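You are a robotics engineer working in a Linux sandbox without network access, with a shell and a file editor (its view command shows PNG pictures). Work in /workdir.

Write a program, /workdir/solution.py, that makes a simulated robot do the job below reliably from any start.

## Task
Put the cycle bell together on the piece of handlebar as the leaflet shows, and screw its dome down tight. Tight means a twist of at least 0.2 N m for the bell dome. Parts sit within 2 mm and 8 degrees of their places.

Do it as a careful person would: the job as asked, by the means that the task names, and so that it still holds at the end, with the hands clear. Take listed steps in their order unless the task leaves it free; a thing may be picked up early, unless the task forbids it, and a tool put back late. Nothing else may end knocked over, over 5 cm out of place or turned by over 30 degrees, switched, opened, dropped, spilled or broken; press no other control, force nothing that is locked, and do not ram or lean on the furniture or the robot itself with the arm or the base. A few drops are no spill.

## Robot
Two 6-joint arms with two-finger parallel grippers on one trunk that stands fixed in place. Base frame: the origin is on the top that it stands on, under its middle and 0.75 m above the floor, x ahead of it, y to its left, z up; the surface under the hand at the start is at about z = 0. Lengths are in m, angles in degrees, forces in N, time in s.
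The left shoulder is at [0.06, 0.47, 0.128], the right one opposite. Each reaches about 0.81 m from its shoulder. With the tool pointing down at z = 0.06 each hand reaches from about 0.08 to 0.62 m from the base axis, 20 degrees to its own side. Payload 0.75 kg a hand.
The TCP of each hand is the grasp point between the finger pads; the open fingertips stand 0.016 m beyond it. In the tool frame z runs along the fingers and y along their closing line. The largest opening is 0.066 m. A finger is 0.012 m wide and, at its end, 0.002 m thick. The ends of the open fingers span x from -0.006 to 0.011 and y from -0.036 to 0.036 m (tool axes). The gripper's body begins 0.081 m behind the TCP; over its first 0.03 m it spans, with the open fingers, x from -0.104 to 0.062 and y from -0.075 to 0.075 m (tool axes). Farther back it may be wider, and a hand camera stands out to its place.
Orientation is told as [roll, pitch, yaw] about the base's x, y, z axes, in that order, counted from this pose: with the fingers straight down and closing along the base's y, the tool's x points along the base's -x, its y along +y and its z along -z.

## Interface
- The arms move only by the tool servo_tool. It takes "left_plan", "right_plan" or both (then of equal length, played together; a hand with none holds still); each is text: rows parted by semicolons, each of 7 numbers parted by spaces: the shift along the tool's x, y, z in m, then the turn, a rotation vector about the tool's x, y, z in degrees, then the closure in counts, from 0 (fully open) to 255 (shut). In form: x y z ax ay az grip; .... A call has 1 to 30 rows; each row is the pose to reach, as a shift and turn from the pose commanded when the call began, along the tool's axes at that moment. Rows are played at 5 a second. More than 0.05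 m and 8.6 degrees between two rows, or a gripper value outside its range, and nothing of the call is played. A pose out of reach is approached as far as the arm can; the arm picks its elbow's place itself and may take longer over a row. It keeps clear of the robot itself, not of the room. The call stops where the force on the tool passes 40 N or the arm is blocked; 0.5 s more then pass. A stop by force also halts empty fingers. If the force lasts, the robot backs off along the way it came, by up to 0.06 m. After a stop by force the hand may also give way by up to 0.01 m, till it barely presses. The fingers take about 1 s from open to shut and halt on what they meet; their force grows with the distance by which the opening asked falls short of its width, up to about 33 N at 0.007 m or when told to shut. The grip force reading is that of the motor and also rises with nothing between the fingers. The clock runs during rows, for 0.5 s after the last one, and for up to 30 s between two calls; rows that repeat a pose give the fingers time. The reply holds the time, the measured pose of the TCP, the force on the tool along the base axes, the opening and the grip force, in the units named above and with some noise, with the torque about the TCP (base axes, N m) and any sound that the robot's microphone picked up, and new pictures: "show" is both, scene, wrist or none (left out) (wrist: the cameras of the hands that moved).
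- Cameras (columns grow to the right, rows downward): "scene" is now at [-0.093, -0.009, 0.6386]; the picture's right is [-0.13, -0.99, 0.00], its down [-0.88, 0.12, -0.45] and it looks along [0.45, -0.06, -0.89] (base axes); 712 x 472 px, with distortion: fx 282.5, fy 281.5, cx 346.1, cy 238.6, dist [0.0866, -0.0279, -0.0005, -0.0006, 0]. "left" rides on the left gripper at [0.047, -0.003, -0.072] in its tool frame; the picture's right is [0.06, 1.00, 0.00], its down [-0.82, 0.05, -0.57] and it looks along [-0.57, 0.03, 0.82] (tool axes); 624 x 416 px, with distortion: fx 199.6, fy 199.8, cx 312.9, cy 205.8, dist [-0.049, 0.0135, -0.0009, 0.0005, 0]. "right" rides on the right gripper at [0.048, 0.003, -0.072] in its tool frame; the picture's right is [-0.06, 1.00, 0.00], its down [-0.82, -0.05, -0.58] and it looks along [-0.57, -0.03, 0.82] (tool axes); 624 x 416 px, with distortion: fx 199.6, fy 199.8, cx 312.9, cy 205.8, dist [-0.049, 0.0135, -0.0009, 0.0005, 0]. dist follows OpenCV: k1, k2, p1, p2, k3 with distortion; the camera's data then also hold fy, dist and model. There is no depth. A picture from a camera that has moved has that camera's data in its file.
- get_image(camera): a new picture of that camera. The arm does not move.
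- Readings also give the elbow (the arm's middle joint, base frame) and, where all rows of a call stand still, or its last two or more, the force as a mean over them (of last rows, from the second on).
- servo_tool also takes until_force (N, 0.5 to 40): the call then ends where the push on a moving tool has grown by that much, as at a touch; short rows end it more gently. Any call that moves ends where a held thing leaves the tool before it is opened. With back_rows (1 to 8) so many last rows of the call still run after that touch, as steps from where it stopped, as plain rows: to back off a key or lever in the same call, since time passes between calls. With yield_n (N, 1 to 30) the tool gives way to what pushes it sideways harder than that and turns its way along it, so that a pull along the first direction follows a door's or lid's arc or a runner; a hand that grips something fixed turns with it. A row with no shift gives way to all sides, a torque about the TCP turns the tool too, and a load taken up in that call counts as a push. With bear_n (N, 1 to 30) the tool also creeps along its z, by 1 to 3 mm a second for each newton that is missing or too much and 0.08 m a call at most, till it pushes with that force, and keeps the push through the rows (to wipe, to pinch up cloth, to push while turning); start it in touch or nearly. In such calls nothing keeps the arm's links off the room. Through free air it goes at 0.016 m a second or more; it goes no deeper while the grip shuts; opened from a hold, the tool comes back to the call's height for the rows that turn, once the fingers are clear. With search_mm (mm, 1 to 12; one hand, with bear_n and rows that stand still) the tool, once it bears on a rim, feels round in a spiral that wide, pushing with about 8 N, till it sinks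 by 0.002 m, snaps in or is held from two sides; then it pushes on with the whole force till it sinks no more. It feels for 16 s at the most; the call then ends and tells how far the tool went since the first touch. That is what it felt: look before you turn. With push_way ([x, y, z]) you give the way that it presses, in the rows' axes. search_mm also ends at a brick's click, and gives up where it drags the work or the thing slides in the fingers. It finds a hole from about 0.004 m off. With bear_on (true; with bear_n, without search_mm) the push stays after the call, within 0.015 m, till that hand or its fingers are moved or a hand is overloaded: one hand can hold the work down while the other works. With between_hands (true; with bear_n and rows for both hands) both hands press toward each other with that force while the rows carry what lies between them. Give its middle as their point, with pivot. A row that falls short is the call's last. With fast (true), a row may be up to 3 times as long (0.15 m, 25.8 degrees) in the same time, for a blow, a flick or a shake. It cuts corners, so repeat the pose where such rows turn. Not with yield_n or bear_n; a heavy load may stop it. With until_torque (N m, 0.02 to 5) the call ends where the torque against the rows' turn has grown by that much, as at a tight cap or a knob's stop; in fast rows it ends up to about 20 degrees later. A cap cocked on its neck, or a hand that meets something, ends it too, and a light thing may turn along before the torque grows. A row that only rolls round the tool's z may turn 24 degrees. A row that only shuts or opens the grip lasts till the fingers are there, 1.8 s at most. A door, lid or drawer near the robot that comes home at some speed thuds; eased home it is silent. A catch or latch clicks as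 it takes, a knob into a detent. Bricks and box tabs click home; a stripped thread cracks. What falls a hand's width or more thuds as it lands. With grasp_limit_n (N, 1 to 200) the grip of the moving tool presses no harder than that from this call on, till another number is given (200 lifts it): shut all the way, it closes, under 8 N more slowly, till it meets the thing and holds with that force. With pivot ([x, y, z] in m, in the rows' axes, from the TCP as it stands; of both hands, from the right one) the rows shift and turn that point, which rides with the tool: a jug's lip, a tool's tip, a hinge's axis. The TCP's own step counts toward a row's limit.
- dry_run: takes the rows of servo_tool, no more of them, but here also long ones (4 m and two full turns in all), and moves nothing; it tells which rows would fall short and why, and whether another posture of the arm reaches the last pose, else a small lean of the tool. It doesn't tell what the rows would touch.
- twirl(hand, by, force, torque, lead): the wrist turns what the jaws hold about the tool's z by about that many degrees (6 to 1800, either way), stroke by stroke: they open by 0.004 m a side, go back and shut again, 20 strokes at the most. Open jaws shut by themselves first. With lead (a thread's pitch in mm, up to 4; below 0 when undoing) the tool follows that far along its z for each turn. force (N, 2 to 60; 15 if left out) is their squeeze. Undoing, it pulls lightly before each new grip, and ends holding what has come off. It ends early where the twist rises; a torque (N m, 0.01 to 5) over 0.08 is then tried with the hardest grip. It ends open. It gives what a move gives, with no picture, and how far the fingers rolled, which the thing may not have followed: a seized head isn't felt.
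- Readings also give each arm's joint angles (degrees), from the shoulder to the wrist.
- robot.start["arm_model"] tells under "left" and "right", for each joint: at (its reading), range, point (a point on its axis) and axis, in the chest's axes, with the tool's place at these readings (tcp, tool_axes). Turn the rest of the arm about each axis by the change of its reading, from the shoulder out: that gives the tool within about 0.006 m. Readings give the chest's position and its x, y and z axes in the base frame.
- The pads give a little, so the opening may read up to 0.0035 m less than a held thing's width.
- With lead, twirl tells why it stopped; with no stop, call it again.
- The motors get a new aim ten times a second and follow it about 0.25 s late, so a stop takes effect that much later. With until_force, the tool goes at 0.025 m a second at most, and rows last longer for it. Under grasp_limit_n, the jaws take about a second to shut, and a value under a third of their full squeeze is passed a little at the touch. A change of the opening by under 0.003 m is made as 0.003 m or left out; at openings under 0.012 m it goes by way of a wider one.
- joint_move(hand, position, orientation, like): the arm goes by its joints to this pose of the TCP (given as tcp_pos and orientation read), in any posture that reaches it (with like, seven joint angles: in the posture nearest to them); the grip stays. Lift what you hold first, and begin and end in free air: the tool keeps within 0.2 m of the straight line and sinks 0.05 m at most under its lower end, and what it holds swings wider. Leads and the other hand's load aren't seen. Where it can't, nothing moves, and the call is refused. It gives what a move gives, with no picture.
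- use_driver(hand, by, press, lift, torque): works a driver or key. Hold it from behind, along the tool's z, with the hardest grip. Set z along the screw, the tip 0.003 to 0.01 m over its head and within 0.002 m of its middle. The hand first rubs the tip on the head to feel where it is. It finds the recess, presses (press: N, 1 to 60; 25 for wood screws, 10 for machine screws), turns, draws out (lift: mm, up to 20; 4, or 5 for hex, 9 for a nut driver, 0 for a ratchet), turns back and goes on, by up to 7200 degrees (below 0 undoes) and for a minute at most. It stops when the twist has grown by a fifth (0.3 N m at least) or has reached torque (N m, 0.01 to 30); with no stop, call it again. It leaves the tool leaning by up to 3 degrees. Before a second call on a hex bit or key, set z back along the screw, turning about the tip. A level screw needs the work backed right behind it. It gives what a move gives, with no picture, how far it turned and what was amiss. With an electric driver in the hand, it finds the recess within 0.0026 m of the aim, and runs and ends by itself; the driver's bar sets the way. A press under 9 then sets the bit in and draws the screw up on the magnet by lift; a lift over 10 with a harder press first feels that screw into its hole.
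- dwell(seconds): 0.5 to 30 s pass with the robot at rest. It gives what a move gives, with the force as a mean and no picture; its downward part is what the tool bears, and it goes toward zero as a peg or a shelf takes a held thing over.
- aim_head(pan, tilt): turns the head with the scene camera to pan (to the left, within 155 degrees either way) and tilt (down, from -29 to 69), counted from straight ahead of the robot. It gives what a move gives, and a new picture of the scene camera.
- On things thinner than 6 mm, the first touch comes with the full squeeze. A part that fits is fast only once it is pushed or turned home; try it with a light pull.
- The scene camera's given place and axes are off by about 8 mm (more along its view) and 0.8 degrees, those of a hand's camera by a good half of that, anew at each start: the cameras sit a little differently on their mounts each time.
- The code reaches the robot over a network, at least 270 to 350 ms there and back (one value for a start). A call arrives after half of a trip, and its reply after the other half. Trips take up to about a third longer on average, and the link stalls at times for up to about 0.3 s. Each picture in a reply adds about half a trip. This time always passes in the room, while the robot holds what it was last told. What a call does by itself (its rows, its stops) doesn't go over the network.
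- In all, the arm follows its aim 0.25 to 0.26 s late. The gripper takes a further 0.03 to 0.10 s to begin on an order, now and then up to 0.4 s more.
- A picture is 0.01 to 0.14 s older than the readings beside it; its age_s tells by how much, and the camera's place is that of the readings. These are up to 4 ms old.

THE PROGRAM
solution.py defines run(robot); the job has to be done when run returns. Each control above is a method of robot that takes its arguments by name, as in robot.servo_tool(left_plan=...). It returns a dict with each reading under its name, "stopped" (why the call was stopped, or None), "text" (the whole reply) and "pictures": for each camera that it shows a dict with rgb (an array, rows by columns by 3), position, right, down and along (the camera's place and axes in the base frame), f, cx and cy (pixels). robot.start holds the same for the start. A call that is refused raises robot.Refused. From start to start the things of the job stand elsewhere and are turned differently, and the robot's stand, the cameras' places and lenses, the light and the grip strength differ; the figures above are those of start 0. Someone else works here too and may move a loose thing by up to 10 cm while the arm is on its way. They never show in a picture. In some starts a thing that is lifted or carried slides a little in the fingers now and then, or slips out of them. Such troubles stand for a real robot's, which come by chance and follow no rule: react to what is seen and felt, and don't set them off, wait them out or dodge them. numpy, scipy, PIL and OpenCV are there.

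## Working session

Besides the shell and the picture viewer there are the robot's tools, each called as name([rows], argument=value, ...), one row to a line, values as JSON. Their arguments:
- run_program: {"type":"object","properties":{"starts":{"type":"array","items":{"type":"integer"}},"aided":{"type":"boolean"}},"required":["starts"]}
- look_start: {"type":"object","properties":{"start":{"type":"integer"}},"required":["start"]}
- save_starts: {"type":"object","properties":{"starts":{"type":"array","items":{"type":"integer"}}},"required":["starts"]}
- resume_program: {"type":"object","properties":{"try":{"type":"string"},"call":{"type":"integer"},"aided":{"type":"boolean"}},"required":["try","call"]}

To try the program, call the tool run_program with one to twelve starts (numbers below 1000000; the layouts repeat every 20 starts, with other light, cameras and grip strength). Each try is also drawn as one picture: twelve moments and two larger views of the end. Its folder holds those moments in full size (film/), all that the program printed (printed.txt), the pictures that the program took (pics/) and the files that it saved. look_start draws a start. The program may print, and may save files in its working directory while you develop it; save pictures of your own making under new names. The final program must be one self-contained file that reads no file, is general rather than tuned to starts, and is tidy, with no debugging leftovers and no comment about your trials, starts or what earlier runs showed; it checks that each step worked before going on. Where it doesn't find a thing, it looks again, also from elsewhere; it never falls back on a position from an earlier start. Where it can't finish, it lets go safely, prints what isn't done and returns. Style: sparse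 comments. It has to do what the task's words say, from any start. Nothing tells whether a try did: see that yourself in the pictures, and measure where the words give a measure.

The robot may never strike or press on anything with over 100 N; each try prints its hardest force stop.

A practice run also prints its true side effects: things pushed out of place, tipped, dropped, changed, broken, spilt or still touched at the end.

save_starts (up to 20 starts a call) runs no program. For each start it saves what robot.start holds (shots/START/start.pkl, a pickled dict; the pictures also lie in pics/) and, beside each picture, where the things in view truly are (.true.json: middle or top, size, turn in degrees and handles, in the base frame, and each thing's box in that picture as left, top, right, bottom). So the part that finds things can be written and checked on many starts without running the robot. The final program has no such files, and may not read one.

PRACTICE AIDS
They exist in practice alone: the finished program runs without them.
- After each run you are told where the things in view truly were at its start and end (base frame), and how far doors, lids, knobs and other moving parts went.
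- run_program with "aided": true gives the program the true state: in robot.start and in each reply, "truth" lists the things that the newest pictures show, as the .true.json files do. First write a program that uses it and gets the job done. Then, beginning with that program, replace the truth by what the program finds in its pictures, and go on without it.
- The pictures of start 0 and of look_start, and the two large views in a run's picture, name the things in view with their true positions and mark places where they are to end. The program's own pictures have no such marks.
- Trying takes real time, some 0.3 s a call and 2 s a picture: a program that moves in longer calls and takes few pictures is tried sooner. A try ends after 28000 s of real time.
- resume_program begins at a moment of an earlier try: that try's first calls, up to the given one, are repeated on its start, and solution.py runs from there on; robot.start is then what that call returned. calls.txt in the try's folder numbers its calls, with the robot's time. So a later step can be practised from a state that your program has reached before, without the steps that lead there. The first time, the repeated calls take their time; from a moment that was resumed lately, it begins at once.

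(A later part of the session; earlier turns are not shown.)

View /tmp/m.png

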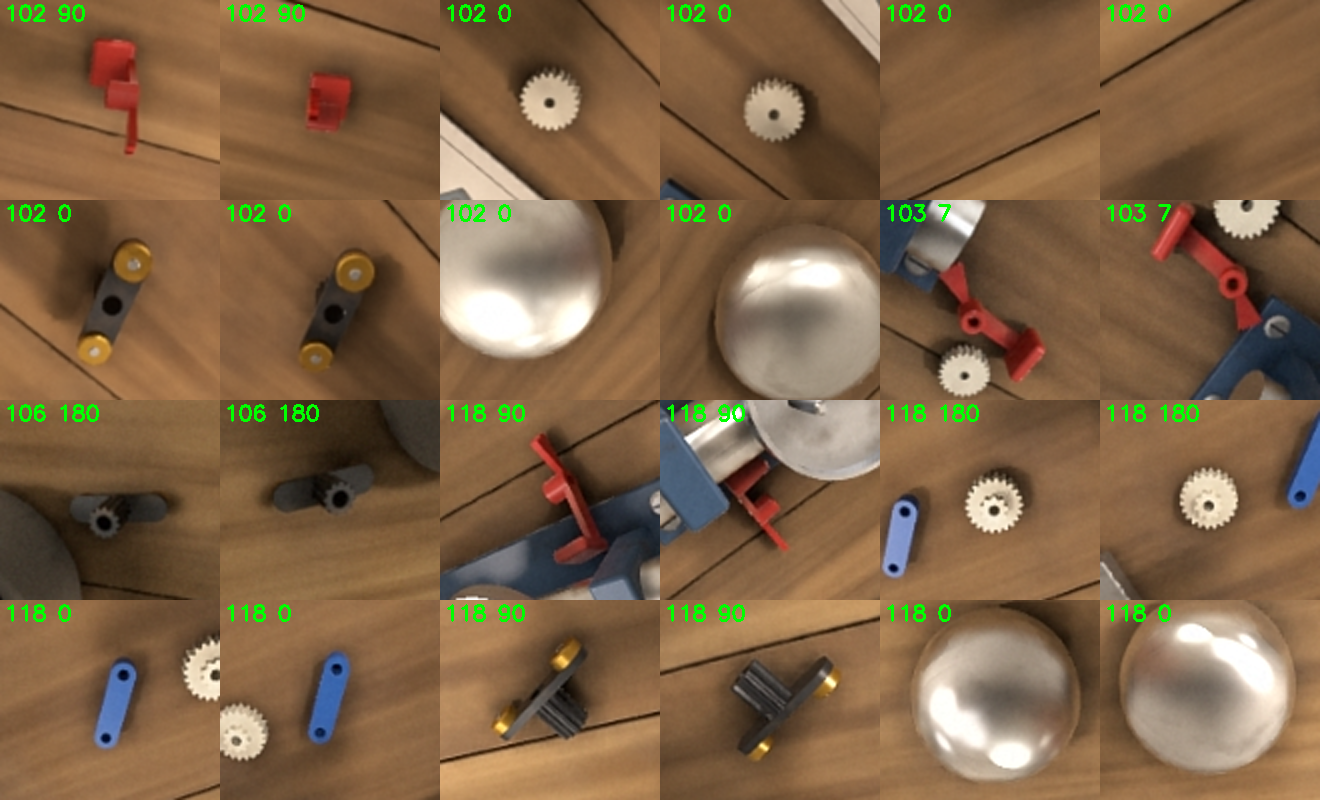

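```bash
cd /workdir; wc -l src/*.py; cat src/a_base.py src/b_shapes.py; cat dev/build.sh dev/hook.py dev/dv.py
```

```text
  103 src/a_base.py
  257 src/b_shapes.py
  133 src/c_vision.py
  124 src/c_wfind.py
  185 src/d_arm.py
   84 src/e_plan.py
  421 src/f_job.py
 1307 total
"""Assembles the cycle bell. Lengths are in mm and angles in degrees; poses are 4 x 4 matrices."""
from collections import namedtuple
from functools import lru_cache

import cv2
import numpy as np
from scipy.optimize import least_squares
from scipy.spatial.transform import Rotation


# ---------------------------------------------------------------- poses and kinematics

def frame(rotation=None, place=(0, 0, 0)):
    pose = np.eye(4)
    if rotation is not None:
        pose[:3, :3] = rotation
    pose[:3, 3] = place
    return pose


def inv(pose):
    return frame(pose[:3, :3].T, -pose[:3, :3].T @ pose[:3, 3])


def turn(x=0., y=0., z=0.):
    return cv2.Rodrigues(np.radians(np.array([x, y, z], float)))[0]


def twist(v):
    return frame(turn(*v[3:]), v[:3])


def untwist(pose):
    return np.r_[pose[:3, 3], Rotation.from_matrix(pose[:3, :3]).as_rotvec(degrees=True)]


def at(x=0., y=0., z=0., yaw=0.):
    return frame(turn(z=yaw), (x, y, z))


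def raised(pose, by):
    return at(z=by) @ pose


def apply(pose, points):
    return np.asarray(points, float) @ pose[:3, :3].T + pose[:3, 3]


def unit(v):
    return v / np.maximum(np.linalg.norm(v, axis=-1, keepdims=True), 1e-12)


def wrap(angle, period=360):
    return (angle + period / 2) % period - period / 2


def yaw_of(pose):
    return np.degrees(np.arctan2(pose[1, 0] - pose[0, 1], pose[0, 0] + pose[1, 1]))


def tilt_of(pose):
    return np.degrees(np.arccos(np.clip(pose[2, 2], -1, 1)))


def gap(a, b):
    return np.linalg.norm(a[:2, 3] - b[:2, 3])


DOWN = frame(np.diag([-1., 1., -1.]))
SIDE = {"left": 1, "right": -1}
UPPER_ARM = np.array([59.5, 0, 300])
FOREARM, HAND = 300., 200.
JOINT_LOW = np.array([-170, -70, 27, -150, 14, -168])
JOINT_HIGH = np.array([170, 68, 165, 150, 121, 168])


def shoulder(hand):
    return np.array([60, 470 * SIDE[hand], 128.])


def forward(hand, q):
    upper = turn(z=q[0]) @ turn(y=q[1])
    fore = upper @ turn(y=q[2])
    tool = fore @ turn(z=q[3]) @ turn(y=q[4]) @ turn(z=q[5])
    return frame(tool, shoulder(hand) + upper @ UPPER_ARM + FOREARM * fore[:, 2] + HAND * tool[:, 2])


def inverse(hand, pose):
    """Joint angles for a tool pose; out of reach, those of the stretched arm."""
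    wrist = pose[:3, 3] - HAND * pose[:3, 2] - shoulder(hand)
    upper, kink = np.linalg.norm(UPPER_ARM), np.arctan2(UPPER_ARM[0], UPPER_ARM[2])
    bend = np.arccos(np.clip((wrist @ wrist - upper ** 2 - FOREARM ** 2) / (2 * upper * FOREARM), -1, 1))
    lift = np.arctan2(np.hypot(*wrist[:2]), wrist[2]) - np.arctan2(FOREARM * np.sin(bend), upper + FOREARM * np.cos(bend))
    q = np.degrees([np.arctan2(wrist[1], wrist[0]), lift - kink, bend + kink])
    m = (turn(z=q[0]) @ turn(y=q[1] + q[2])).T @ pose[:3, :3]
    return np.r_[q, np.degrees([np.arctan2(m[1, 2], m[0, 2]), np.arccos(np.clip(m[2, 2], -1, 1)), np.arctan2(m[2, 1], -m[2, 0])])]


def slack(q):
    """How far the joints are from their nearest limit."""
    return min((q - JOINT_LOW).min(), (JOINT_HIGH - q).min())


# ---------------------------------------------------------------- shapes

# Colour cues: weights on red, green and blue that rise from outside an edge to inside it.
DARK = np.array([-1, -1, -1.]) / 3
BLUE = np.array([-1, 0, 1.])
RED = np.array([.8, -.96, 0])
PALE = np.array([0, .2, .8])
BRASS = np.array([.48, .4, -.88])
ALONG_Y = np.array([[1., 0, 0], [0, 0, -1], [0, 1, 0]])
OUTLINE, FACE, ALWAYS = 0, 1, 2


def circle(r, x=0., y=0., n=24, start=0, end=360):
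    a = np.radians(np.linspace(start, end, n, endpoint=end - start < 360))
    return np.c_[x + r * np.cos(a), y + r * np.sin(a)]


def box(x0, x1, y0, y1):
    return np.array([[x0, y0], [x1, y0], [x1, y1], [x0, y1]], float)


def stadium(half, r):
    return np.r_[circle(r, half, 0, 9, -90, 90), circle(r, -half, 0, 9, 90, 270)]


class Shape:
    """Convex prisms that fill space, and samples of the edges by which a camera knows them."""

    def __init__(self, step=1.):
        self.step, self.solids, self.rows = step, [], []

    def line(self, a, b, out1, out2, cue, weight=1., signed=True, kind=OUTLINE, owner=-1):
        length = np.linalg.norm(b - a)
        n = max(1, round(length / self.step))
        for t in (np.arange(n) + .5) / n:
            self.rows.append(np.r_[a + t * (b - a), (b - a) / length, out1, out2, cue,
                                   weight * min(1, length / n / self.step), signed, kind, owner])

    def prism(self, polygon, z0, z1, cue=None, axes=np.eye(3), ends=(0, 1), **style):
        sides = np.roll(polygon, -1, 0) - polygon
        out = np.c_[unit(np.c_[sides[:, 1], -sides[:, 0]]), np.zeros(len(sides))] @ axes.T
        low, high = [np.c_[polygon, np.full(len(sides), z)] @ axes.T for z in (z0, z1)]
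        up = axes[:, 2]
        self.solids.append((np.r_[out, [up, -up]], np.r_[(out * low).sum(1), z1, -z0], np.r_[low, high]))
        if cue is None:
            return
        style["owner"] = len(self.solids) - 1
        for i in range(len(sides)):
            self.line(low[i], high[i], out[i], out[i - 1], cue, **style)
            for end in ends:
                rim = (low, high)[end]
                self.line(rim[i - 1], rim[i], out[i - 1], (-up, up)[end], cue, **style)

    def ring(self, polygon, z, cue, closed=True, facing=1, **style):
        points = np.c_[polygon, np.full(len(polygon), z)]
        for i in range(0 if closed else 1, len(points)):
            a, b = points[i - 1], points[i]
            self.line(a, b, unit(np.cross(b - a, [0, 0, 1])), [0, 0, facing], cue, kind=FACE, **style)

    def done(self):
        rows = np.array(self.rows)
        self.points, self.along, self.out1, self.out2, self.cue = [rows[:, i:i + 3] for i in range(0, 15, 3)]
        self.weight, self.signed, self.kind, self.owner = rows[:, 15:].T
        self.middle = np.average(self.points, 0, self.weight)
        return self

    def moved(self, pose):
        self.points = apply(pose, self.points)
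        self.along, self.out1, self.out2 = [v @ pose[:3, :3].T for v in (self.along, self.out1, self.out2)]
        return self

    def distance(self, points):
        """How near the points come to the shape; 40 stands for anything farther."""
        least = 40.
        for out, level, corners in self.solids:
            near = points[((points > corners.min(0) - least) & (points < corners.max(0) + least)).all(1)]
            least = (near @ out.T - level).max(1).min(initial=least)
        return least

    def hides(self, eye, points, owner=None, shrink=.3):
        hidden = np.zeros(len(points), bool)
        for i, (out, level, _) in enumerate(self.solids):
            rate = (points - eye) @ out.T
            rate[abs(rate) < 1e-9] = 1e-9
            t = (level - shrink - out @ eye) / rate
            crossed = np.where(rate < 0, t, 0).max(1) < np.minimum(np.where(rate > 0, t, 1).min(1), 1)
            hidden |= crossed if owner is None else crossed & (owner != i)
        return hidden

    def visible(self, eye):
        """Indices of the edge samples seen from eye, with their directions along and outward across the view."""
        view = eye - self.points
        faces1, faces2 = (view * self.out1).sum(1) > 0, (view * self.out2).sum(1) > 0
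        i = np.flatnonzero(np.where(self.kind == OUTLINE, faces1 != faces2, faces2 | (self.kind == ALWAYS)))
        i = i[~self.hides(eye, self.points[i], self.owner[i])]
        out = self.out1[i] + self.out2[i] * (self.kind[i, None] == OUTLINE)
        across = unit(np.cross(self.along[i], view[i]))
        return i, self.along[i], across * np.sign((across * out).sum(1))[:, None]


class Dome(Shape):
    """A smooth convex body of revolution, known by its silhouette alone."""

    def __init__(self, radius=29.3, skirt=10., height=29., power=2.35):
        super().__init__()
        a = np.linspace(0, np.pi / 2, 30)
        profile = [(radius, 0.)] + list(zip(radius * np.cos(a) ** (2 / power), skirt + (height - skirt) * np.sin(a) ** (2 / power)))
        self.middle = np.array([0, 0, 14.])
        self.points = np.concatenate([np.c_[circle(r, n=120), np.full(120, z)] for r, z in profile])
        self.weight, self.signed = np.ones(len(self.points)), np.zeros(len(self.points))
        self.cue = np.tile(-2 * DARK, (len(self.points), 1))
        for r, z0, z1 in ((radius, 0, 19), (24, 19, 25), (15, 25, height)):
            self.prism(circle(r), z0, z1)

    def visible(self, eye):
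        axis = unit(self.middle - eye)
        u = unit(np.cross(axis, [.6, .8, 0]))
        across = circle(1, n=120) @ [u, np.cross(axis, u)]
        view = self.points - eye
        return (across @ (view / (view @ axis)[:, None]).T).argmax(1), np.cross(axis, across), across


FRONT_PIN, SIDE_PIN = (-19., -2.), (0., -15.)
FLOOR, RIM, PIN_TOP, POST_TOP = 46., 50.2, 63., 78.


def stand_shape():
    s = Shape(2.)
    s.prism(box(-28, 28, -72, 72), 0, 3.8, BLUE)
    for y in (43.4, -56.8):
        s.prism(box(-14.6, 14.6, 3.8, 42.2), y, y + 13.4, BLUE, ALONG_Y, weight=.3)
    s.prism(circle(11, 0, 29.2), -68, 68, PALE, ALONG_Y, weight=.2, signed=False)
    s.prism(circle(27.5, n=48), 41.3, FLOOR, PALE, ends=(0,), weight=.3, signed=False)
    s.ring(circle(27.55, n=44, start=-160, end=160), RIM, PALE, closed=False, signed=False)
    s.ring(circle(26, n=44, start=-160, end=160), RIM, DARK, closed=False, weight=.4)
    for x in (-20, 20):
        for y in (-64, 64):
            s.ring(circle(4.6, x, y, 12), 5, -BLUE)
    s.prism(circle(3, n=8), FLOOR, POST_TOP)
    for pin in (FRONT_PIN, SIDE_PIN):
        s.prism(circle(1.5, *pin, 6), FLOOR, PIN_TOP)
    return s.done()


def lever_shape():
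    s = Shape()
    s.prism(circle(4.36), 0, 9.3, RED)
    s.prism(box(-22.4, -2.6, -3.45, 3.45), .2, 2.4, RED)
    pad = [[-25.5, -8.1], [-23.4, -8.1], [-22.4, -7.1], [-22.4, 7.1], [-23.4, 8.1], [-25.5, 8.1], [-26.5, 7.1], [-26.5, -7.1]]
    s.prism(np.array(pad), .5, 14, RED, weight=.6)
    sector = np.r_[[[3, -.8]], circle(18.1, n=4, start=-14, end=14), [[3, .8]]]
    s.prism(sector @ turn(z=-28.5)[:2, :2].T, 0, 2.4, RED)
    s.ring(circle(1.95, n=10), 9.3, DARK, weight=2)
    return s.done()


def gear_shape():
    s = Shape()
    s.prism(circle(9.4, n=36), 3.6, 9.8, PALE)
    s.prism(circle(4.5, n=12), 0, 3.6)
    s.ring(circle(1.86, n=10), 9.8, DARK, weight=3)
    return s.done()


def bridge_shape():
    s = Shape()
    s.prism(stadium(11.45, 4), 0, 6.3, BLUE)
    for x in (-11.5, 11.5):
        s.ring(circle(1.85, x, 0, 10), 6.3, DARK, weight=2)
    return s.done()


def striker_shape():
    s = Shape()
    s.prism(circle(5.75), 0, 15.2, DARK, weight=.3)
    s.prism(stadium(15, 5.6), 15.2, 18, .3 * DARK - .7 * BRASS)
    s.ring(circle(3.25, n=16), 18, DARK, weight=2)
    for x in (-15, 15):
        s.prism(circle(5.15, x), 18, 21.7, BRASS)
        s.ring(circle(1.67, x, 0, 8), 22.2, -BRASS)
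    return s.done()


# Corners of a finger in the tool frame, with y counted from the inner face of its tip.
FINGER = np.array([[17.04, 21.64, -29.53], [8.42, 2.65, 13.85], [8.41, .04, 15.78], [-1.76, -.08, 15.58],
                   [-16.89, 4.16, -25.75], [-25, 6.42, -47.99], [-19.63, 7.96, -58.4], [-19.41, 7.86, -62.86]])
TIP = np.array([3.3, 0, 15.7])


def finger_corners(width, side):
    return (FINGER + [0, width / 2, 0]) * [1, side, 1]


def finger_shape(width):
    s = Shape()
    for side in (-1, 1):
        corners = finger_corners(width, side)
        for i, out in ((0, (1, .5, .3)), (2, (0, -1, 1)), (3, (-1, -1, 0)), (4, (-1, -1, 0)), (6, (-1, -1, 0))):
            s.line(corners[i], corners[i + 1], np.array(out) * [1, side, 1], np.zeros(3), DARK, kind=ALWAYS)
    return s.done()


@lru_cache(None)
def gripper_points(width):
    """Points on the gripper's surface, the closer together the nearer the fingertips."""
    def slab(z, x0, x1, y0, y1, step):
        xs, ys = [np.linspace(a, b, int((b - a) / step) + 2) for a, b in ((x0, x1), (y0, y1))]
        return [(x, y, z) for x in xs for y in ys if x in (x0, x1) or y in (y0, y1)]

    sections = np.array([[-81, -26, 26, 8, 40], [-29.5, -18, 17, 4, 21.6], [15.7, -1.8, 8.4, 0, 2.2]])
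    finger = []
    for z in (15.7, 13, 10, 6, 2, -3, -8, -14, -20, -30, -42, -55, -68):
        finger += slab(z, *[np.interp(z, sections[:, 0], c) for c in sections.T[1:]], 3.5 if z > -25 else 12)
    finger = np.array(finger) + [0, width / 2, 0]
    body = [(x, y, -81) for x in np.linspace(-104, 62, 12) for y in np.linspace(-75, 75, 11)]
    body += slab(-111, -104, 62, -75, 75, 30) + slab(-150, -104, 62, -50, 50, 40) + slab(-66, 36, 64, -18, 18, 12)
    return np.r_[finger, finger * [1, -1, 1], body]


def rest_shape():
    s = Shape(2.)
    s.prism(box(-25, 25, -20, 20), 0, 4, BLUE + PALE / 2)
    s.prism(circle(3, n=8), 4, 19)
    return s.done()


def block(polygon, z0, z1, axes=np.eye(3)):
    s = Shape(50.)
    s.prism(polygon, z0, z1, DARK, axes)
    return s.done()


STAND = stand_shape()
MAST_FOOT = block(circle(54, n=12), 0, 20)
MAST = block(np.array([[-28, 0], [28, 0], [-105, 500], [-200, 500]]), -24, 24, ALONG_Y)
SHOULDER = block(circle(125, n=12), 0, 100)
# The leaflet leans back from its front edge, which runs along y through the origin.
LEAFLET = block(np.array([[0, 0], [200, 0], [155, 268]]), -215, 215, ALONG_Y)

# A way to hold a part. yaw: the tool's turn on it; depth: the fingertips' height on it;
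# width: its size between the fingers; cost: how poor a choice it is.
Grip = namedtuple("Grip", "yaw depth width cost")
# colour, radius: the blob that it makes in a picture; period: the turn after which it looks the same (0: round);
# goal: its pose on the stand; entry: the height above that at which it meets its pin.
Part = namedtuple("Part", "name shape colour radius period goal entry grips", defaults=(None, 0, ()))
LEVER = Part("thumb lever", lever_shape(), "red", 18, 360, at(*FRONT_PIN, FLOOR, -5.8), PIN_TOP - FLOOR,
             [Grip(yaw, 5, 8.7, abs(wrap(yaw, 180)) / 20) for yaw in range(0, 360, 20)])
GEAR = Part("gear wheel", gear_shape(), "pale", 9, 0, at(*SIDE_PIN, FLOOR), PIN_TOP - FLOOR, [Grip(0, 5, 18, 0)])
BRIDGE = Part("gear bridge", bridge_shape(), "blue", 8, 180, at(-9.5, -8.5, 56.2, -34.4), PIN_TOP - 56.2,
              [Grip(90, 1.5, 31, 0), Grip(0, 1.5, 8, 1)])
STRIKER = Part("striker", striker_shape(), "brass", 20, 180, at(0, 0, 49, 90), POST_TOP - 49,
               [Grip(0, 13.5, 11.5, 0), Grip(90, 14, 41, .5)])
DOME = Part("dome", Dome(), "pale", 29, 0, at(0, 0, 55.3), 6, [Grip(0, 5, 58.6, 0)])
REST = Part("striker rest", rest_shape(), "pale", 24, 180)
PARTS = LEVER, GEAR, BRIDGE, STRIKER, DOME


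#!/bin/bash
cd /workdir; cat src/*.py > solution.py; [ -n "$1" ] && echo "RESUME=('$1',$2)" >> solution.py; cat dev/hook.py >> solution.py; python3 -m py_compile solution.py


# DEV
import pickle as _pk, time as _time, traceback as _tb
np.set_printoptions(precision=2,suppress=True,linewidth=220)
_LOG=[];_NOTES=[]
def note(*a):
    _NOTES.append('[%d] '%len(_LOG)+' '.join(('%.2f'%x if isinstance(x,float) else str(x)) for x in a))
def _decode(r):
    return {**r,'pictures':{c:{**p,'rgb':cv2.imdecode(p['rgb'],1) if p['rgb'].ndim<3 else p['rgb']} for c,p in r.get('pictures',{}).items()}}
class _Rec:
    def __init__(s,r):
        s._r=r; s.start=r.start; s.Refused=r.Refused; s._old=[]
        if globals().get('RESUME'):
            s.start,l=_pk.load(open('/workdir/runs/%s/log.pkl'%RESUME[0],'rb')); s._old=l[:RESUME[1]]
    def __getattr__(s,n):
        def f(**k):
            if len(_LOG)<len(s._old):
                o=s._old[len(_LOG)]; _LOG.append(o)
                if (n,k)!=o[:2]: note('REPLAY DIFFERS',n,o[0])
                return _decode(o[2])
            try: r=getattr(s._r,n)(**k)
            except s.Refused as e:
                note('REFUSED',n,e); raise
            _LOG.append((n,k,{**r,'pictures':{c:{**p,'rgb':cv2.imencode('.png',np.asarray(p['rgb'],np.uint8))[1]} for c,p in r.get('pictures',{}).items()}}))
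            if r.get('stopped'): note('STOPPED',r['stopped'])
            for key in r:
                if 'sound' in key or 'reach' in key or 'heard' in key: note('REPLY',key,r[key])
            return r
        return f
_run=run
def run(robot):
    t=_time.process_time(); rec=_Rec(robot)
    try: _run(rec)
    except Exception: _NOTES.append(_tb.format_exc()); print('CRASH',_tb.format_exc()[-600:])
    finally:
        print('calls',len(_LOG),'pics',sum(len(x[2]['pictures']) for x in _LOG),'t',max([x[2].get('t',0) for x in _LOG]+[0]),'cpu %.0f'%(_time.process_time()-t))
        open('notes.txt','w').write('\n'.join(_NOTES)+'\n'); _pk.dump((rec.start,_LOG),open('log.pkl','wb'))
import sys,glob,pickle,json
sys.path.insert(0,'/workdir/dev')
for f in sorted(glob.glob('/workdir/src/*.py')): exec(compile(open(f).read(),f,'exec'),globals())
from util import sheet,crop,views,grid
np.set_printoptions(precision=2,suppress=True,linewidth=220)
def note(*a): print(*[('%.2f'%x if isinstance(x,float) else x) for x in a])
def load(run):
    s,l=pickle.load(open(glob.glob(f'/workdir/runs/{run}/log.pkl')[0],'rb'))
    for _,_,r in l:
        for p in r.get('pictures',{}).values():
            if p['rgb'].ndim<3: p['rgb']=cv2.imdecode(p['rgb'],1)
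    return s,l
def draw(pic,items,centre,w=120,h=100,s=4,label=None,reach=None):
    u=pic.pixels(np.array(centre,float)).astype(int); x0=int(np.clip(u[0]-w//2,0,pic.rgb.shape[1]-w)); y0=int(np.clip(u[1]-h//2,0,pic.rgb.shape[0]-h))
    im=crop(np.clip(pic.rgb,0,255).astype('uint8'),x0,y0,w,h,s,label,1.15)
    for (shape,pose),col in zip(items,((0,255,0),(255,255,0),(0,255,255),(255,0,255))*3):
        for p in pic.outline(shape,pose)[1]: cv2.circle(im,tuple(np.round((p-[x0,y0]+.5)*s*8-4).astype(int).tolist()),5,col,-1,cv2.LINE_AA,3)
        if reach:
            m=pic.match(shape,pose,reach)
            for p in m[1][m[3]>0]: cv2.circle(im,tuple(np.round((p-[x0,y0]+.5)*s*8-4).astype(int).tolist()),5,(255,0,255),-1,cv2.LINE_AA,3)
    return im
def read_tool(r,h): return frame(Rotation.from_euler('xyz',r[h+'_orientation'],degrees=True).as_matrix(),np.array(r[h+'_tcp_pos'])*1000)@DOWN
NAMES={'red thumb lever':'lever','cream gear wheel':'gear','blue gear bridge':'bridge','bell striker':'striker','bell dome':'dome','striker rest':'rest','bell leaflet':'leaflet'}
def truth(k):
    out={}
    for c in ('left','right','scene'):
        for t in json.load(open(f'/workdir/shots/{k%20}/pics/000_{c}.true.json'))['things']:
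            if t['name'] in NAMES: out[NAMES[t['name']]]=(np.array(t['centre'])*1000,t['yaw'])
    return out
def scene_of(k):
    s,l=load('01[12]_start%d'%(20+k))
    return Picture([r for _,_,r in l if 'scene' in r.get('pictures',{})][-1]['pictures']['scene'])
def true_poses(k):
    t=truth(k); out={}
    for n,(c,y) in t.items(): out[n]=at(c[0],c[1],0,y)
    if 'lever' in out: out['lever']=out['lever']@at(0,5,0,84.4)
    return out
def drop_views():
    out=[]
    for run in sorted(glob.glob('/workdir/runs/016_*')):
        s,l=load(run.split('/')[-1])
        for _,_,r in l:
            if 'cam' in r:
                name,hand,cam,mount,width,stand,t=r['cam']; p=Picture(r['pictures'][hand]); p.camera=cam; p.block_fingers(mount,width)
                out.append((run[-3:],name,p,stand,t))
    return out
```

```bash
cd /workdir; cat src/c_vision.py src/c_wfind.py
```

```text
# ---------------------------------------------------------------- fitting shapes to pictures

Fit = namedtuple("Fit", "pose quality seen information")


class Picture:
    """A picture with its lens, the camera's pose, and what is known to block the view."""

    def __init__(self, data):
        self.rgb = np.asarray(data["rgb"], np.float32)
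        self.focal = np.array([data["f"], data.get("fy", data["f"])])
        self.centre = np.array([data["cx"], data["cy"]])
        self.dist = np.array(data.get("dist", np.zeros(5)), float)
        u, _, vt = np.linalg.svd(np.array([data["right"], data["down"], data["along"]]).T)
        self.camera = frame(u @ vt, np.array(data["position"]) * 1000)
        self.blocked = np.zeros(self.rgb.shape[:2], bool)

    def project(self, points):
        """Pixels of points given in the camera's frame."""
        z = np.maximum(points[..., 2], 1e-3)
        x, y = points[..., 0] / z, points[..., 1] / z
        k1, k2, p1, p2, k3 = self.dist
        r = np.minimum(x * x + y * y, 4)
        g = 1 + r * (k1 + r * (k2 + r * k3))
        bent = [x * g + 2 * p1 * x * y + p2 * (r + 2 * x * x), y * g + p1 * (r + 2 * y * y) + 2 * p2 * x * y]
        return np.stack(bent, -1) * self.focal + self.centre

    def pixels(self, points):
        return self.project(apply(inv(self.camera), points))

    def rays(self, pixels):
        matrix = np.array([[self.focal[0], 0, self.centre[0]], [0, self.focal[1], self.centre[1]], [0, 0, 1]])
        flat = cv2.undistortPoints(np.asarray(pixels, float).reshape(-1, 1, 2), matrix, self.dist)[:, 0]
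        return np.c_[flat, np.ones(len(flat))] @ self.camera[:3, :3].T

    def ground(self, pixels, z=0.):
        rays, eye = self.rays(pixels), self.camera[:3, 3]
        return eye + rays * ((z - eye[2]) / np.minimum(rays[:, 2:], -1e-3))

    def shows(self, points):
        local = apply(inv(self.camera), points)
        pixels = self.project(local)
        ok = (local[:, 2] > 15) & (abs(local[:, :2]) < 2 * local[:, 2:]).all(1)
        ok &= (pixels > 4).all(1) & (pixels < np.array(self.blocked.shape[::-1]) - 5).all(1)
        ok[ok] = ~self.blocked[tuple(np.round(pixels[ok, ::-1]).astype(int).T)]
        return ok

    def block_fingers(self, mount, width):
        mask = np.zeros(self.blocked.shape, np.uint8)
        for side in (-1, 1):
            edge = self.project(apply(inv(mount), finger_corners(width, side)[[0, 1, 2, 3, 4, 5, 7]]))
            far = self.centre[0] + side * 900
            rest = [[edge[-1, 0], 900], [far, 900], [far, edge[0, 1] - 25], edge[0] + [side * 60, -8]]
            cv2.fillPoly(mask, [np.round(np.r_[edge, rest]).astype(np.int32)], 1)
        self.blocked = cv2.dilate(mask, cv2.getStructuringElement(cv2.MORPH_ELLIPSE, (5, 5))) > 0

    def outline(self, shape, pose, others=()):
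        """The visible edge samples of a shape: indices, pixels and outward normals."""
        eye = self.camera[:3, 3]
        i, along, across = shape.visible(apply(inv(pose), eye))
        points = apply(pose, shape.points[i])
        ok = self.shows(points)
        for other, place in others:
            ok[ok] = ~other.hides(apply(inv(place), eye), apply(inv(place), points[ok]), shrink=-1.)
        i = i[ok]
        pixels, ahead, beside = [self.pixels(apply(pose, shape.points[i] + .1 * d)) for d in (0, along[ok], across[ok])]
        normals = unit(ahead - pixels)[:, ::-1] * [1, -1]
        return i, pixels, normals * np.sign((normals * (beside - pixels)).sum(1))[:, None]

    def contrast(self, shape, i, pixels, normals, reach):
        """Each sample's edge strength at offsets along its normal."""
        offsets = np.arange(-reach - 1.5, reach + 1.6, .5)
        grid = pixels[:, None] + offsets[:, None] * normals[:, None]
        along = (normals[:, ::-1] * [-.8, .8])[:, None]
        colours = sum(cv2.remap(self.rgb, (grid + k * along).astype(np.float32), None, cv2.INTER_CUBIC,
                                borderMode=cv2.BORDER_REPLICATE) for k in (-1, 0, 1)) / 3
        v = (colours * shape.cue[i, None]).sum(2)
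        step = (v[:, :-4] + v[:, 1:-3] - v[:, 3:-1] - v[:, 4:]) / 2
        return offsets[2:-2], np.where(shape.signed[i, None] > 0, step, abs(step))

    def match(self, shape, pose, reach, others=()):
        """Edges found near those of a shape: indices, pixels, normals and weights (0 where none is found)."""
        i, pixels, normals = self.outline(shape, pose, others)
        if not len(i):
            return i, pixels, normals, np.zeros(0)
        offsets, step = self.contrast(shape, i, pixels, normals, reach)
        inner = step[:, 1:-1]
        peak = (inner >= step[:, :-2]) & (inner > step[:, 2:]) & (inner > 4)
        best = np.where(peak, np.sqrt(abs(inner)) / (1 + (offsets[1:-1] / reach) ** 2), 0).argmax(1)
        rows = np.arange(len(i))
        a, b, c = [step[rows, best + k] for k in range(3)]
        shift = (offsets[best + 1] + .25 * (a - c) / np.minimum(a - 2 * b + c, -1e-6)) * peak[rows, best]
        return i, pixels + shift[:, None] * normals, normals, shape.weight[i] * b * b / (b * b + 100) * peak[rows, best]

    def best_shift(self, shape, pose, reach, others=()):
        """The shift in pixels at which a shape's outline agrees best with the picture, and how well."""
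        i, pixels, normals = self.outline(shape, pose, others)
        if len(i) < 12:
            return np.zeros(2), 0.
        offsets, step = self.contrast(shape, i, pixels, normals, int(reach * 1.5))
        shifts = np.mgrid[-reach:reach + 1, -reach:reach + 1].reshape(2, -1).T
        k = np.clip(np.round((shifts @ normals.T - offsets[0]) * 2).astype(int), 0, len(offsets) - 1)
        score = np.tanh(step / 15)[np.arange(len(i)), k] @ shape.weight[i] / shape.weight[i].sum()
        return shifts[score.argmax()], score.max()

    def slid(self, pose, shift, height):
        """The pose moved level so that its picture moves by shift."""
        point = pose[:3, 3] + [0, 0, height]
        return frame(None, self.ground(self.pixels(point) + shift, point[2])[0] - point) @ pose

    def fit(self, shape, guess, sigma, reaches=(4, 3, 2, 2), others=(), start=None, axes=None):
        """The pose that fits the edges best, given a guess with the spread sigma along its own or the given axes."""
        axes = guess if axes is None else axes
        local = inv(axes) @ guess
        x = np.zeros(6) if start is None else untwist(inv(axes) @ start @ inv(local))
        prior = np.diag(1 / np.asarray(sigma, float) ** 2)
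        for reach in reaches:
            i, pixels, normals, weights = self.match(shape, axes @ twist(x) @ local, reach, others)
            if np.count_nonzero(weights) < 8:
                return Fit(guess, 0., 0., np.zeros((6, 6)))

            def misses(v):
                return ((self.pixels(apply(axes @ twist(v) @ local, shape.points[i])) - pixels) * normals).sum(1)

            slopes = np.array([(misses(x + .01 * e) - misses(x)) / .01 for e in np.eye(6)]).T
            for _ in range(3):
                miss = misses(x)
                weighted = slopes.T * weights / (1 + (5 * miss / reach) ** 2)
                x = x - np.linalg.solve(weighted @ slopes + prior, weighted @ miss + prior @ x)
        seen = shape.weight[i].sum()
        return Fit(axes @ twist(x) @ local, weights @ (abs(misses(x)) < .8) / seen, seen, weighted @ slopes)


# ---------------------------------------------------------------- finding things

CELL = 2.
GRID = np.moveaxis(np.mgrid[-80:720:CELL, -440:440:CELL], 0, -1)
ROBOT = [(MAST, at()), (MAST_FOOT, at()), (SHOULDER, at(60, 470)), (SHOULDER, at(60, -470))]


def ramp(v, low, high):
    return np.clip((v - low) / (high - low), 0, 1).astype(np.float32)


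def cells(points):
    return np.round((points[..., 1::-1] - GRID[0, 0, ::-1]) / CELL).astype(np.int32)


def average(values, polygon, yaw=0.):
    """The mean of a map over a polygon laid on each of its cells."""
    corners = (polygon @ turn(z=yaw)[:2, :2].T)[:, ::-1] / CELL
    r = int(abs(corners).max()) + 1
    kernel = cv2.fillPoly(np.zeros((2 * r + 1, 2 * r + 1), np.float32), [np.round(corners + r).astype(np.int32)], 1)
    return cv2.filter2D(values, -1, kernel / kernel.sum(), borderType=cv2.BORDER_CONSTANT)


class TopView:
    """A picture laid flat at the height z, as maps of how each place differs in colour from the wood."""

    def __init__(self, picture, z=0.):
        self.picture, self.z, self.eye = picture, z, picture.camera[:3, 3]
        points = np.dstack([GRID, np.full(GRID.shape[:2], z)])
        self.free = picture.shows(points.reshape(-1, 3)).reshape(GRID.shape[:2])
        self.free &= np.linalg.norm(points - self.eye, axis=2) < 3 * (self.eye[2] - z)
        logs = np.log(cv2.remap(picture.rgb, picture.pixels(points).astype(np.float32), None, cv2.INTER_LINEAR) + 6)
        self.hide(ROBOT)
        warm = self.free & (logs[..., 0] - logs[..., 2] > .5) & (logs[..., 0] - logs[..., 1] < .6)
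        logs -= np.median(logs[warm], 0) if warm.sum() > 500 else np.log([130, 98, 65])
        light, red, blue = logs.mean(2), logs[..., 0] - logs[..., 1], logs @ [-.5, -.5, 1]
        around = cv2.medianBlur(np.uint8(255 * ramp(light, -2, 2)), 41) / 255 * 4 - 2
        self.maps = {"red": ramp(red, .2, .55), "blue": ramp(blue, .6, .9),
                     "pale": ramp(blue, .12, .28) * ramp(-blue, -.85, -.6) * ramp(light, -.6, -.2),
                     "white": ramp(blue, .12, .28) * ramp(light, 0, .4),
                     "wood": ramp(-np.hypot(red, blue), -.22, -.1),
                     "dark": ramp(around - light, .3, .8) * ramp(-red, -.15, -.03),
                     "brass": ramp(-blue, .05, .2) * ramp(-red, -.2, -.1) * ramp(light - around, -.5, -.1)}

    def hide(self, things, margin=3):
        mask = np.zeros(self.free.shape, np.uint8)
        for shape, pose in things:
            for _, _, corners in shape.solids:
                view = apply(pose, corners) - self.eye
                shadow = self.eye + view * np.minimum((self.z - self.eye[2]) / np.minimum(view[:, 2:], -1e-3), 8)
                hull = cv2.convexHull(cells(shadow))
                cv2.polylines(cv2.fillConvexPoly(mask, hull, 1), [hull], True, 1, margin)
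        self.free &= mask == 0

    def __getitem__(self, colour):
        return self.maps[colour] * self.free

    def peaks(self, score, least, apart, most):
        score, found = score * self.free, []
        while len(found) < most and score.max() > least:
            found.append((GRID[np.unravel_index(score.argmax(), score.shape)], score.max()))
            score[np.linalg.norm(GRID - found[-1][0], axis=2) < apart] = 0
        return found

    def leaflet(self):
        """The leaflet's front edge: a long white band with wood before it."""
        found = []
        for yaw in range(-30, 31, 2):
            white = average(self["white"], box(2, 16, -210, 210), yaw)
            score = white - average(self["white"], box(-16, -2, -210, 210), yaw) + white * average(self["wood"], box(-40, -4, -210, 210), yaw)
            found += [(value, at(*spot, 0, yaw)) for spot, value in self.peaks(score, .8, 0, 1)]
        return max(found, key=lambda f: f[0])[1] if found else None

    def stand(self):
        fits = []
        for spot, _ in self.peaks(average(self["blue"], box(-28, 28, -72, 72)), .15, 80, 2):
            fits.append(search(self.picture, STAND, [at(*spot, 0, yaw) for yaw in range(-40, 41, 5)], 36))
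        return max(fits, key=lambda f: f.quality, default=None)

    def spots(self, part):
        """Places where the colours suit a part, with how well they do."""
        score = average(self[part.colour], circle(part.radius))
        if part is STRIKER:
            score = 4 * np.sqrt(abs(score * average(self["dark"], circle(10)))) * average(self["wood"], circle(40))
        elif part.colour == "pale":
            score = 1.8 * (score - average(self["pale"], circle(part.radius * 1.5)))
        return self.peaks(score, .1, 1.5 * part.radius + 10, 4)

    def fits(self, part, others):
        """A part fitted at each place that has its colours, with a mark for how likely it is there."""
        found = []
        for spot, colour in self.spots(part):
            middle = part.shape.middle
            spot = self.picture.ground(self.picture.pixels(np.r_[spot, self.z]), middle[2])[0]
            guesses = [at(*spot[:2], 0, yaw) @ at(*-middle[:2]) for yaw in range(0, part.period or 1, 12)]
            fit = search(self.picture, part.shape, guesses, 14, others, 10 if part.period else .01)
            found.append((fit.quality * min(1, colour / (.35 if part is LEVER else .7)), part, fit))
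        return found


def search(picture, shape, guesses, spread, others=(), yaw=10):
    """The best fit of a shape that stands within spread of one of several guesses."""
    distance = np.linalg.norm(apply(guesses[0], shape.middle) - picture.camera[:3, 3])
    reach = int(np.clip(spread * picture.focal[0] / distance, 3, 30))
    tried = sorted([(*picture.best_shift(shape, guess, reach, others), guess) for guess in guesses], key=lambda t: -t[1])
    starts = [picture.slid(guess, shift, shape.middle[2]) for shift, _, guess in tried[:3]]
    fits = [picture.fit(shape, start, (15, 15, .3, .1, .1, yaw), (3, 2, 2, 2), others) for start in starts]
    return max(fits, key=lambda f: f.quality)


def survey(picture, parts, others):
    """Where a picture shows the parts on the table: marks and poses by name, the likeliest first."""
    view = TopView(picture, 6.)
    view.hide(others)
    found, taken = {part.name: [] for part in parts}, []
    for mark, part, fit in sorted([f for part in parts for f in view.fits(part, others)], key=lambda f: -f[0]):
        middle = apply(fit.pose, part.shape.middle)
        if mark > .15 and all(np.linalg.norm(middle - place) > max(radius, part.radius) for place, radius in taken):
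            if not found[part.name]:
                taken.append((middle, part.radius))
            found[part.name].append((mark, fit.pose))
    return found
```

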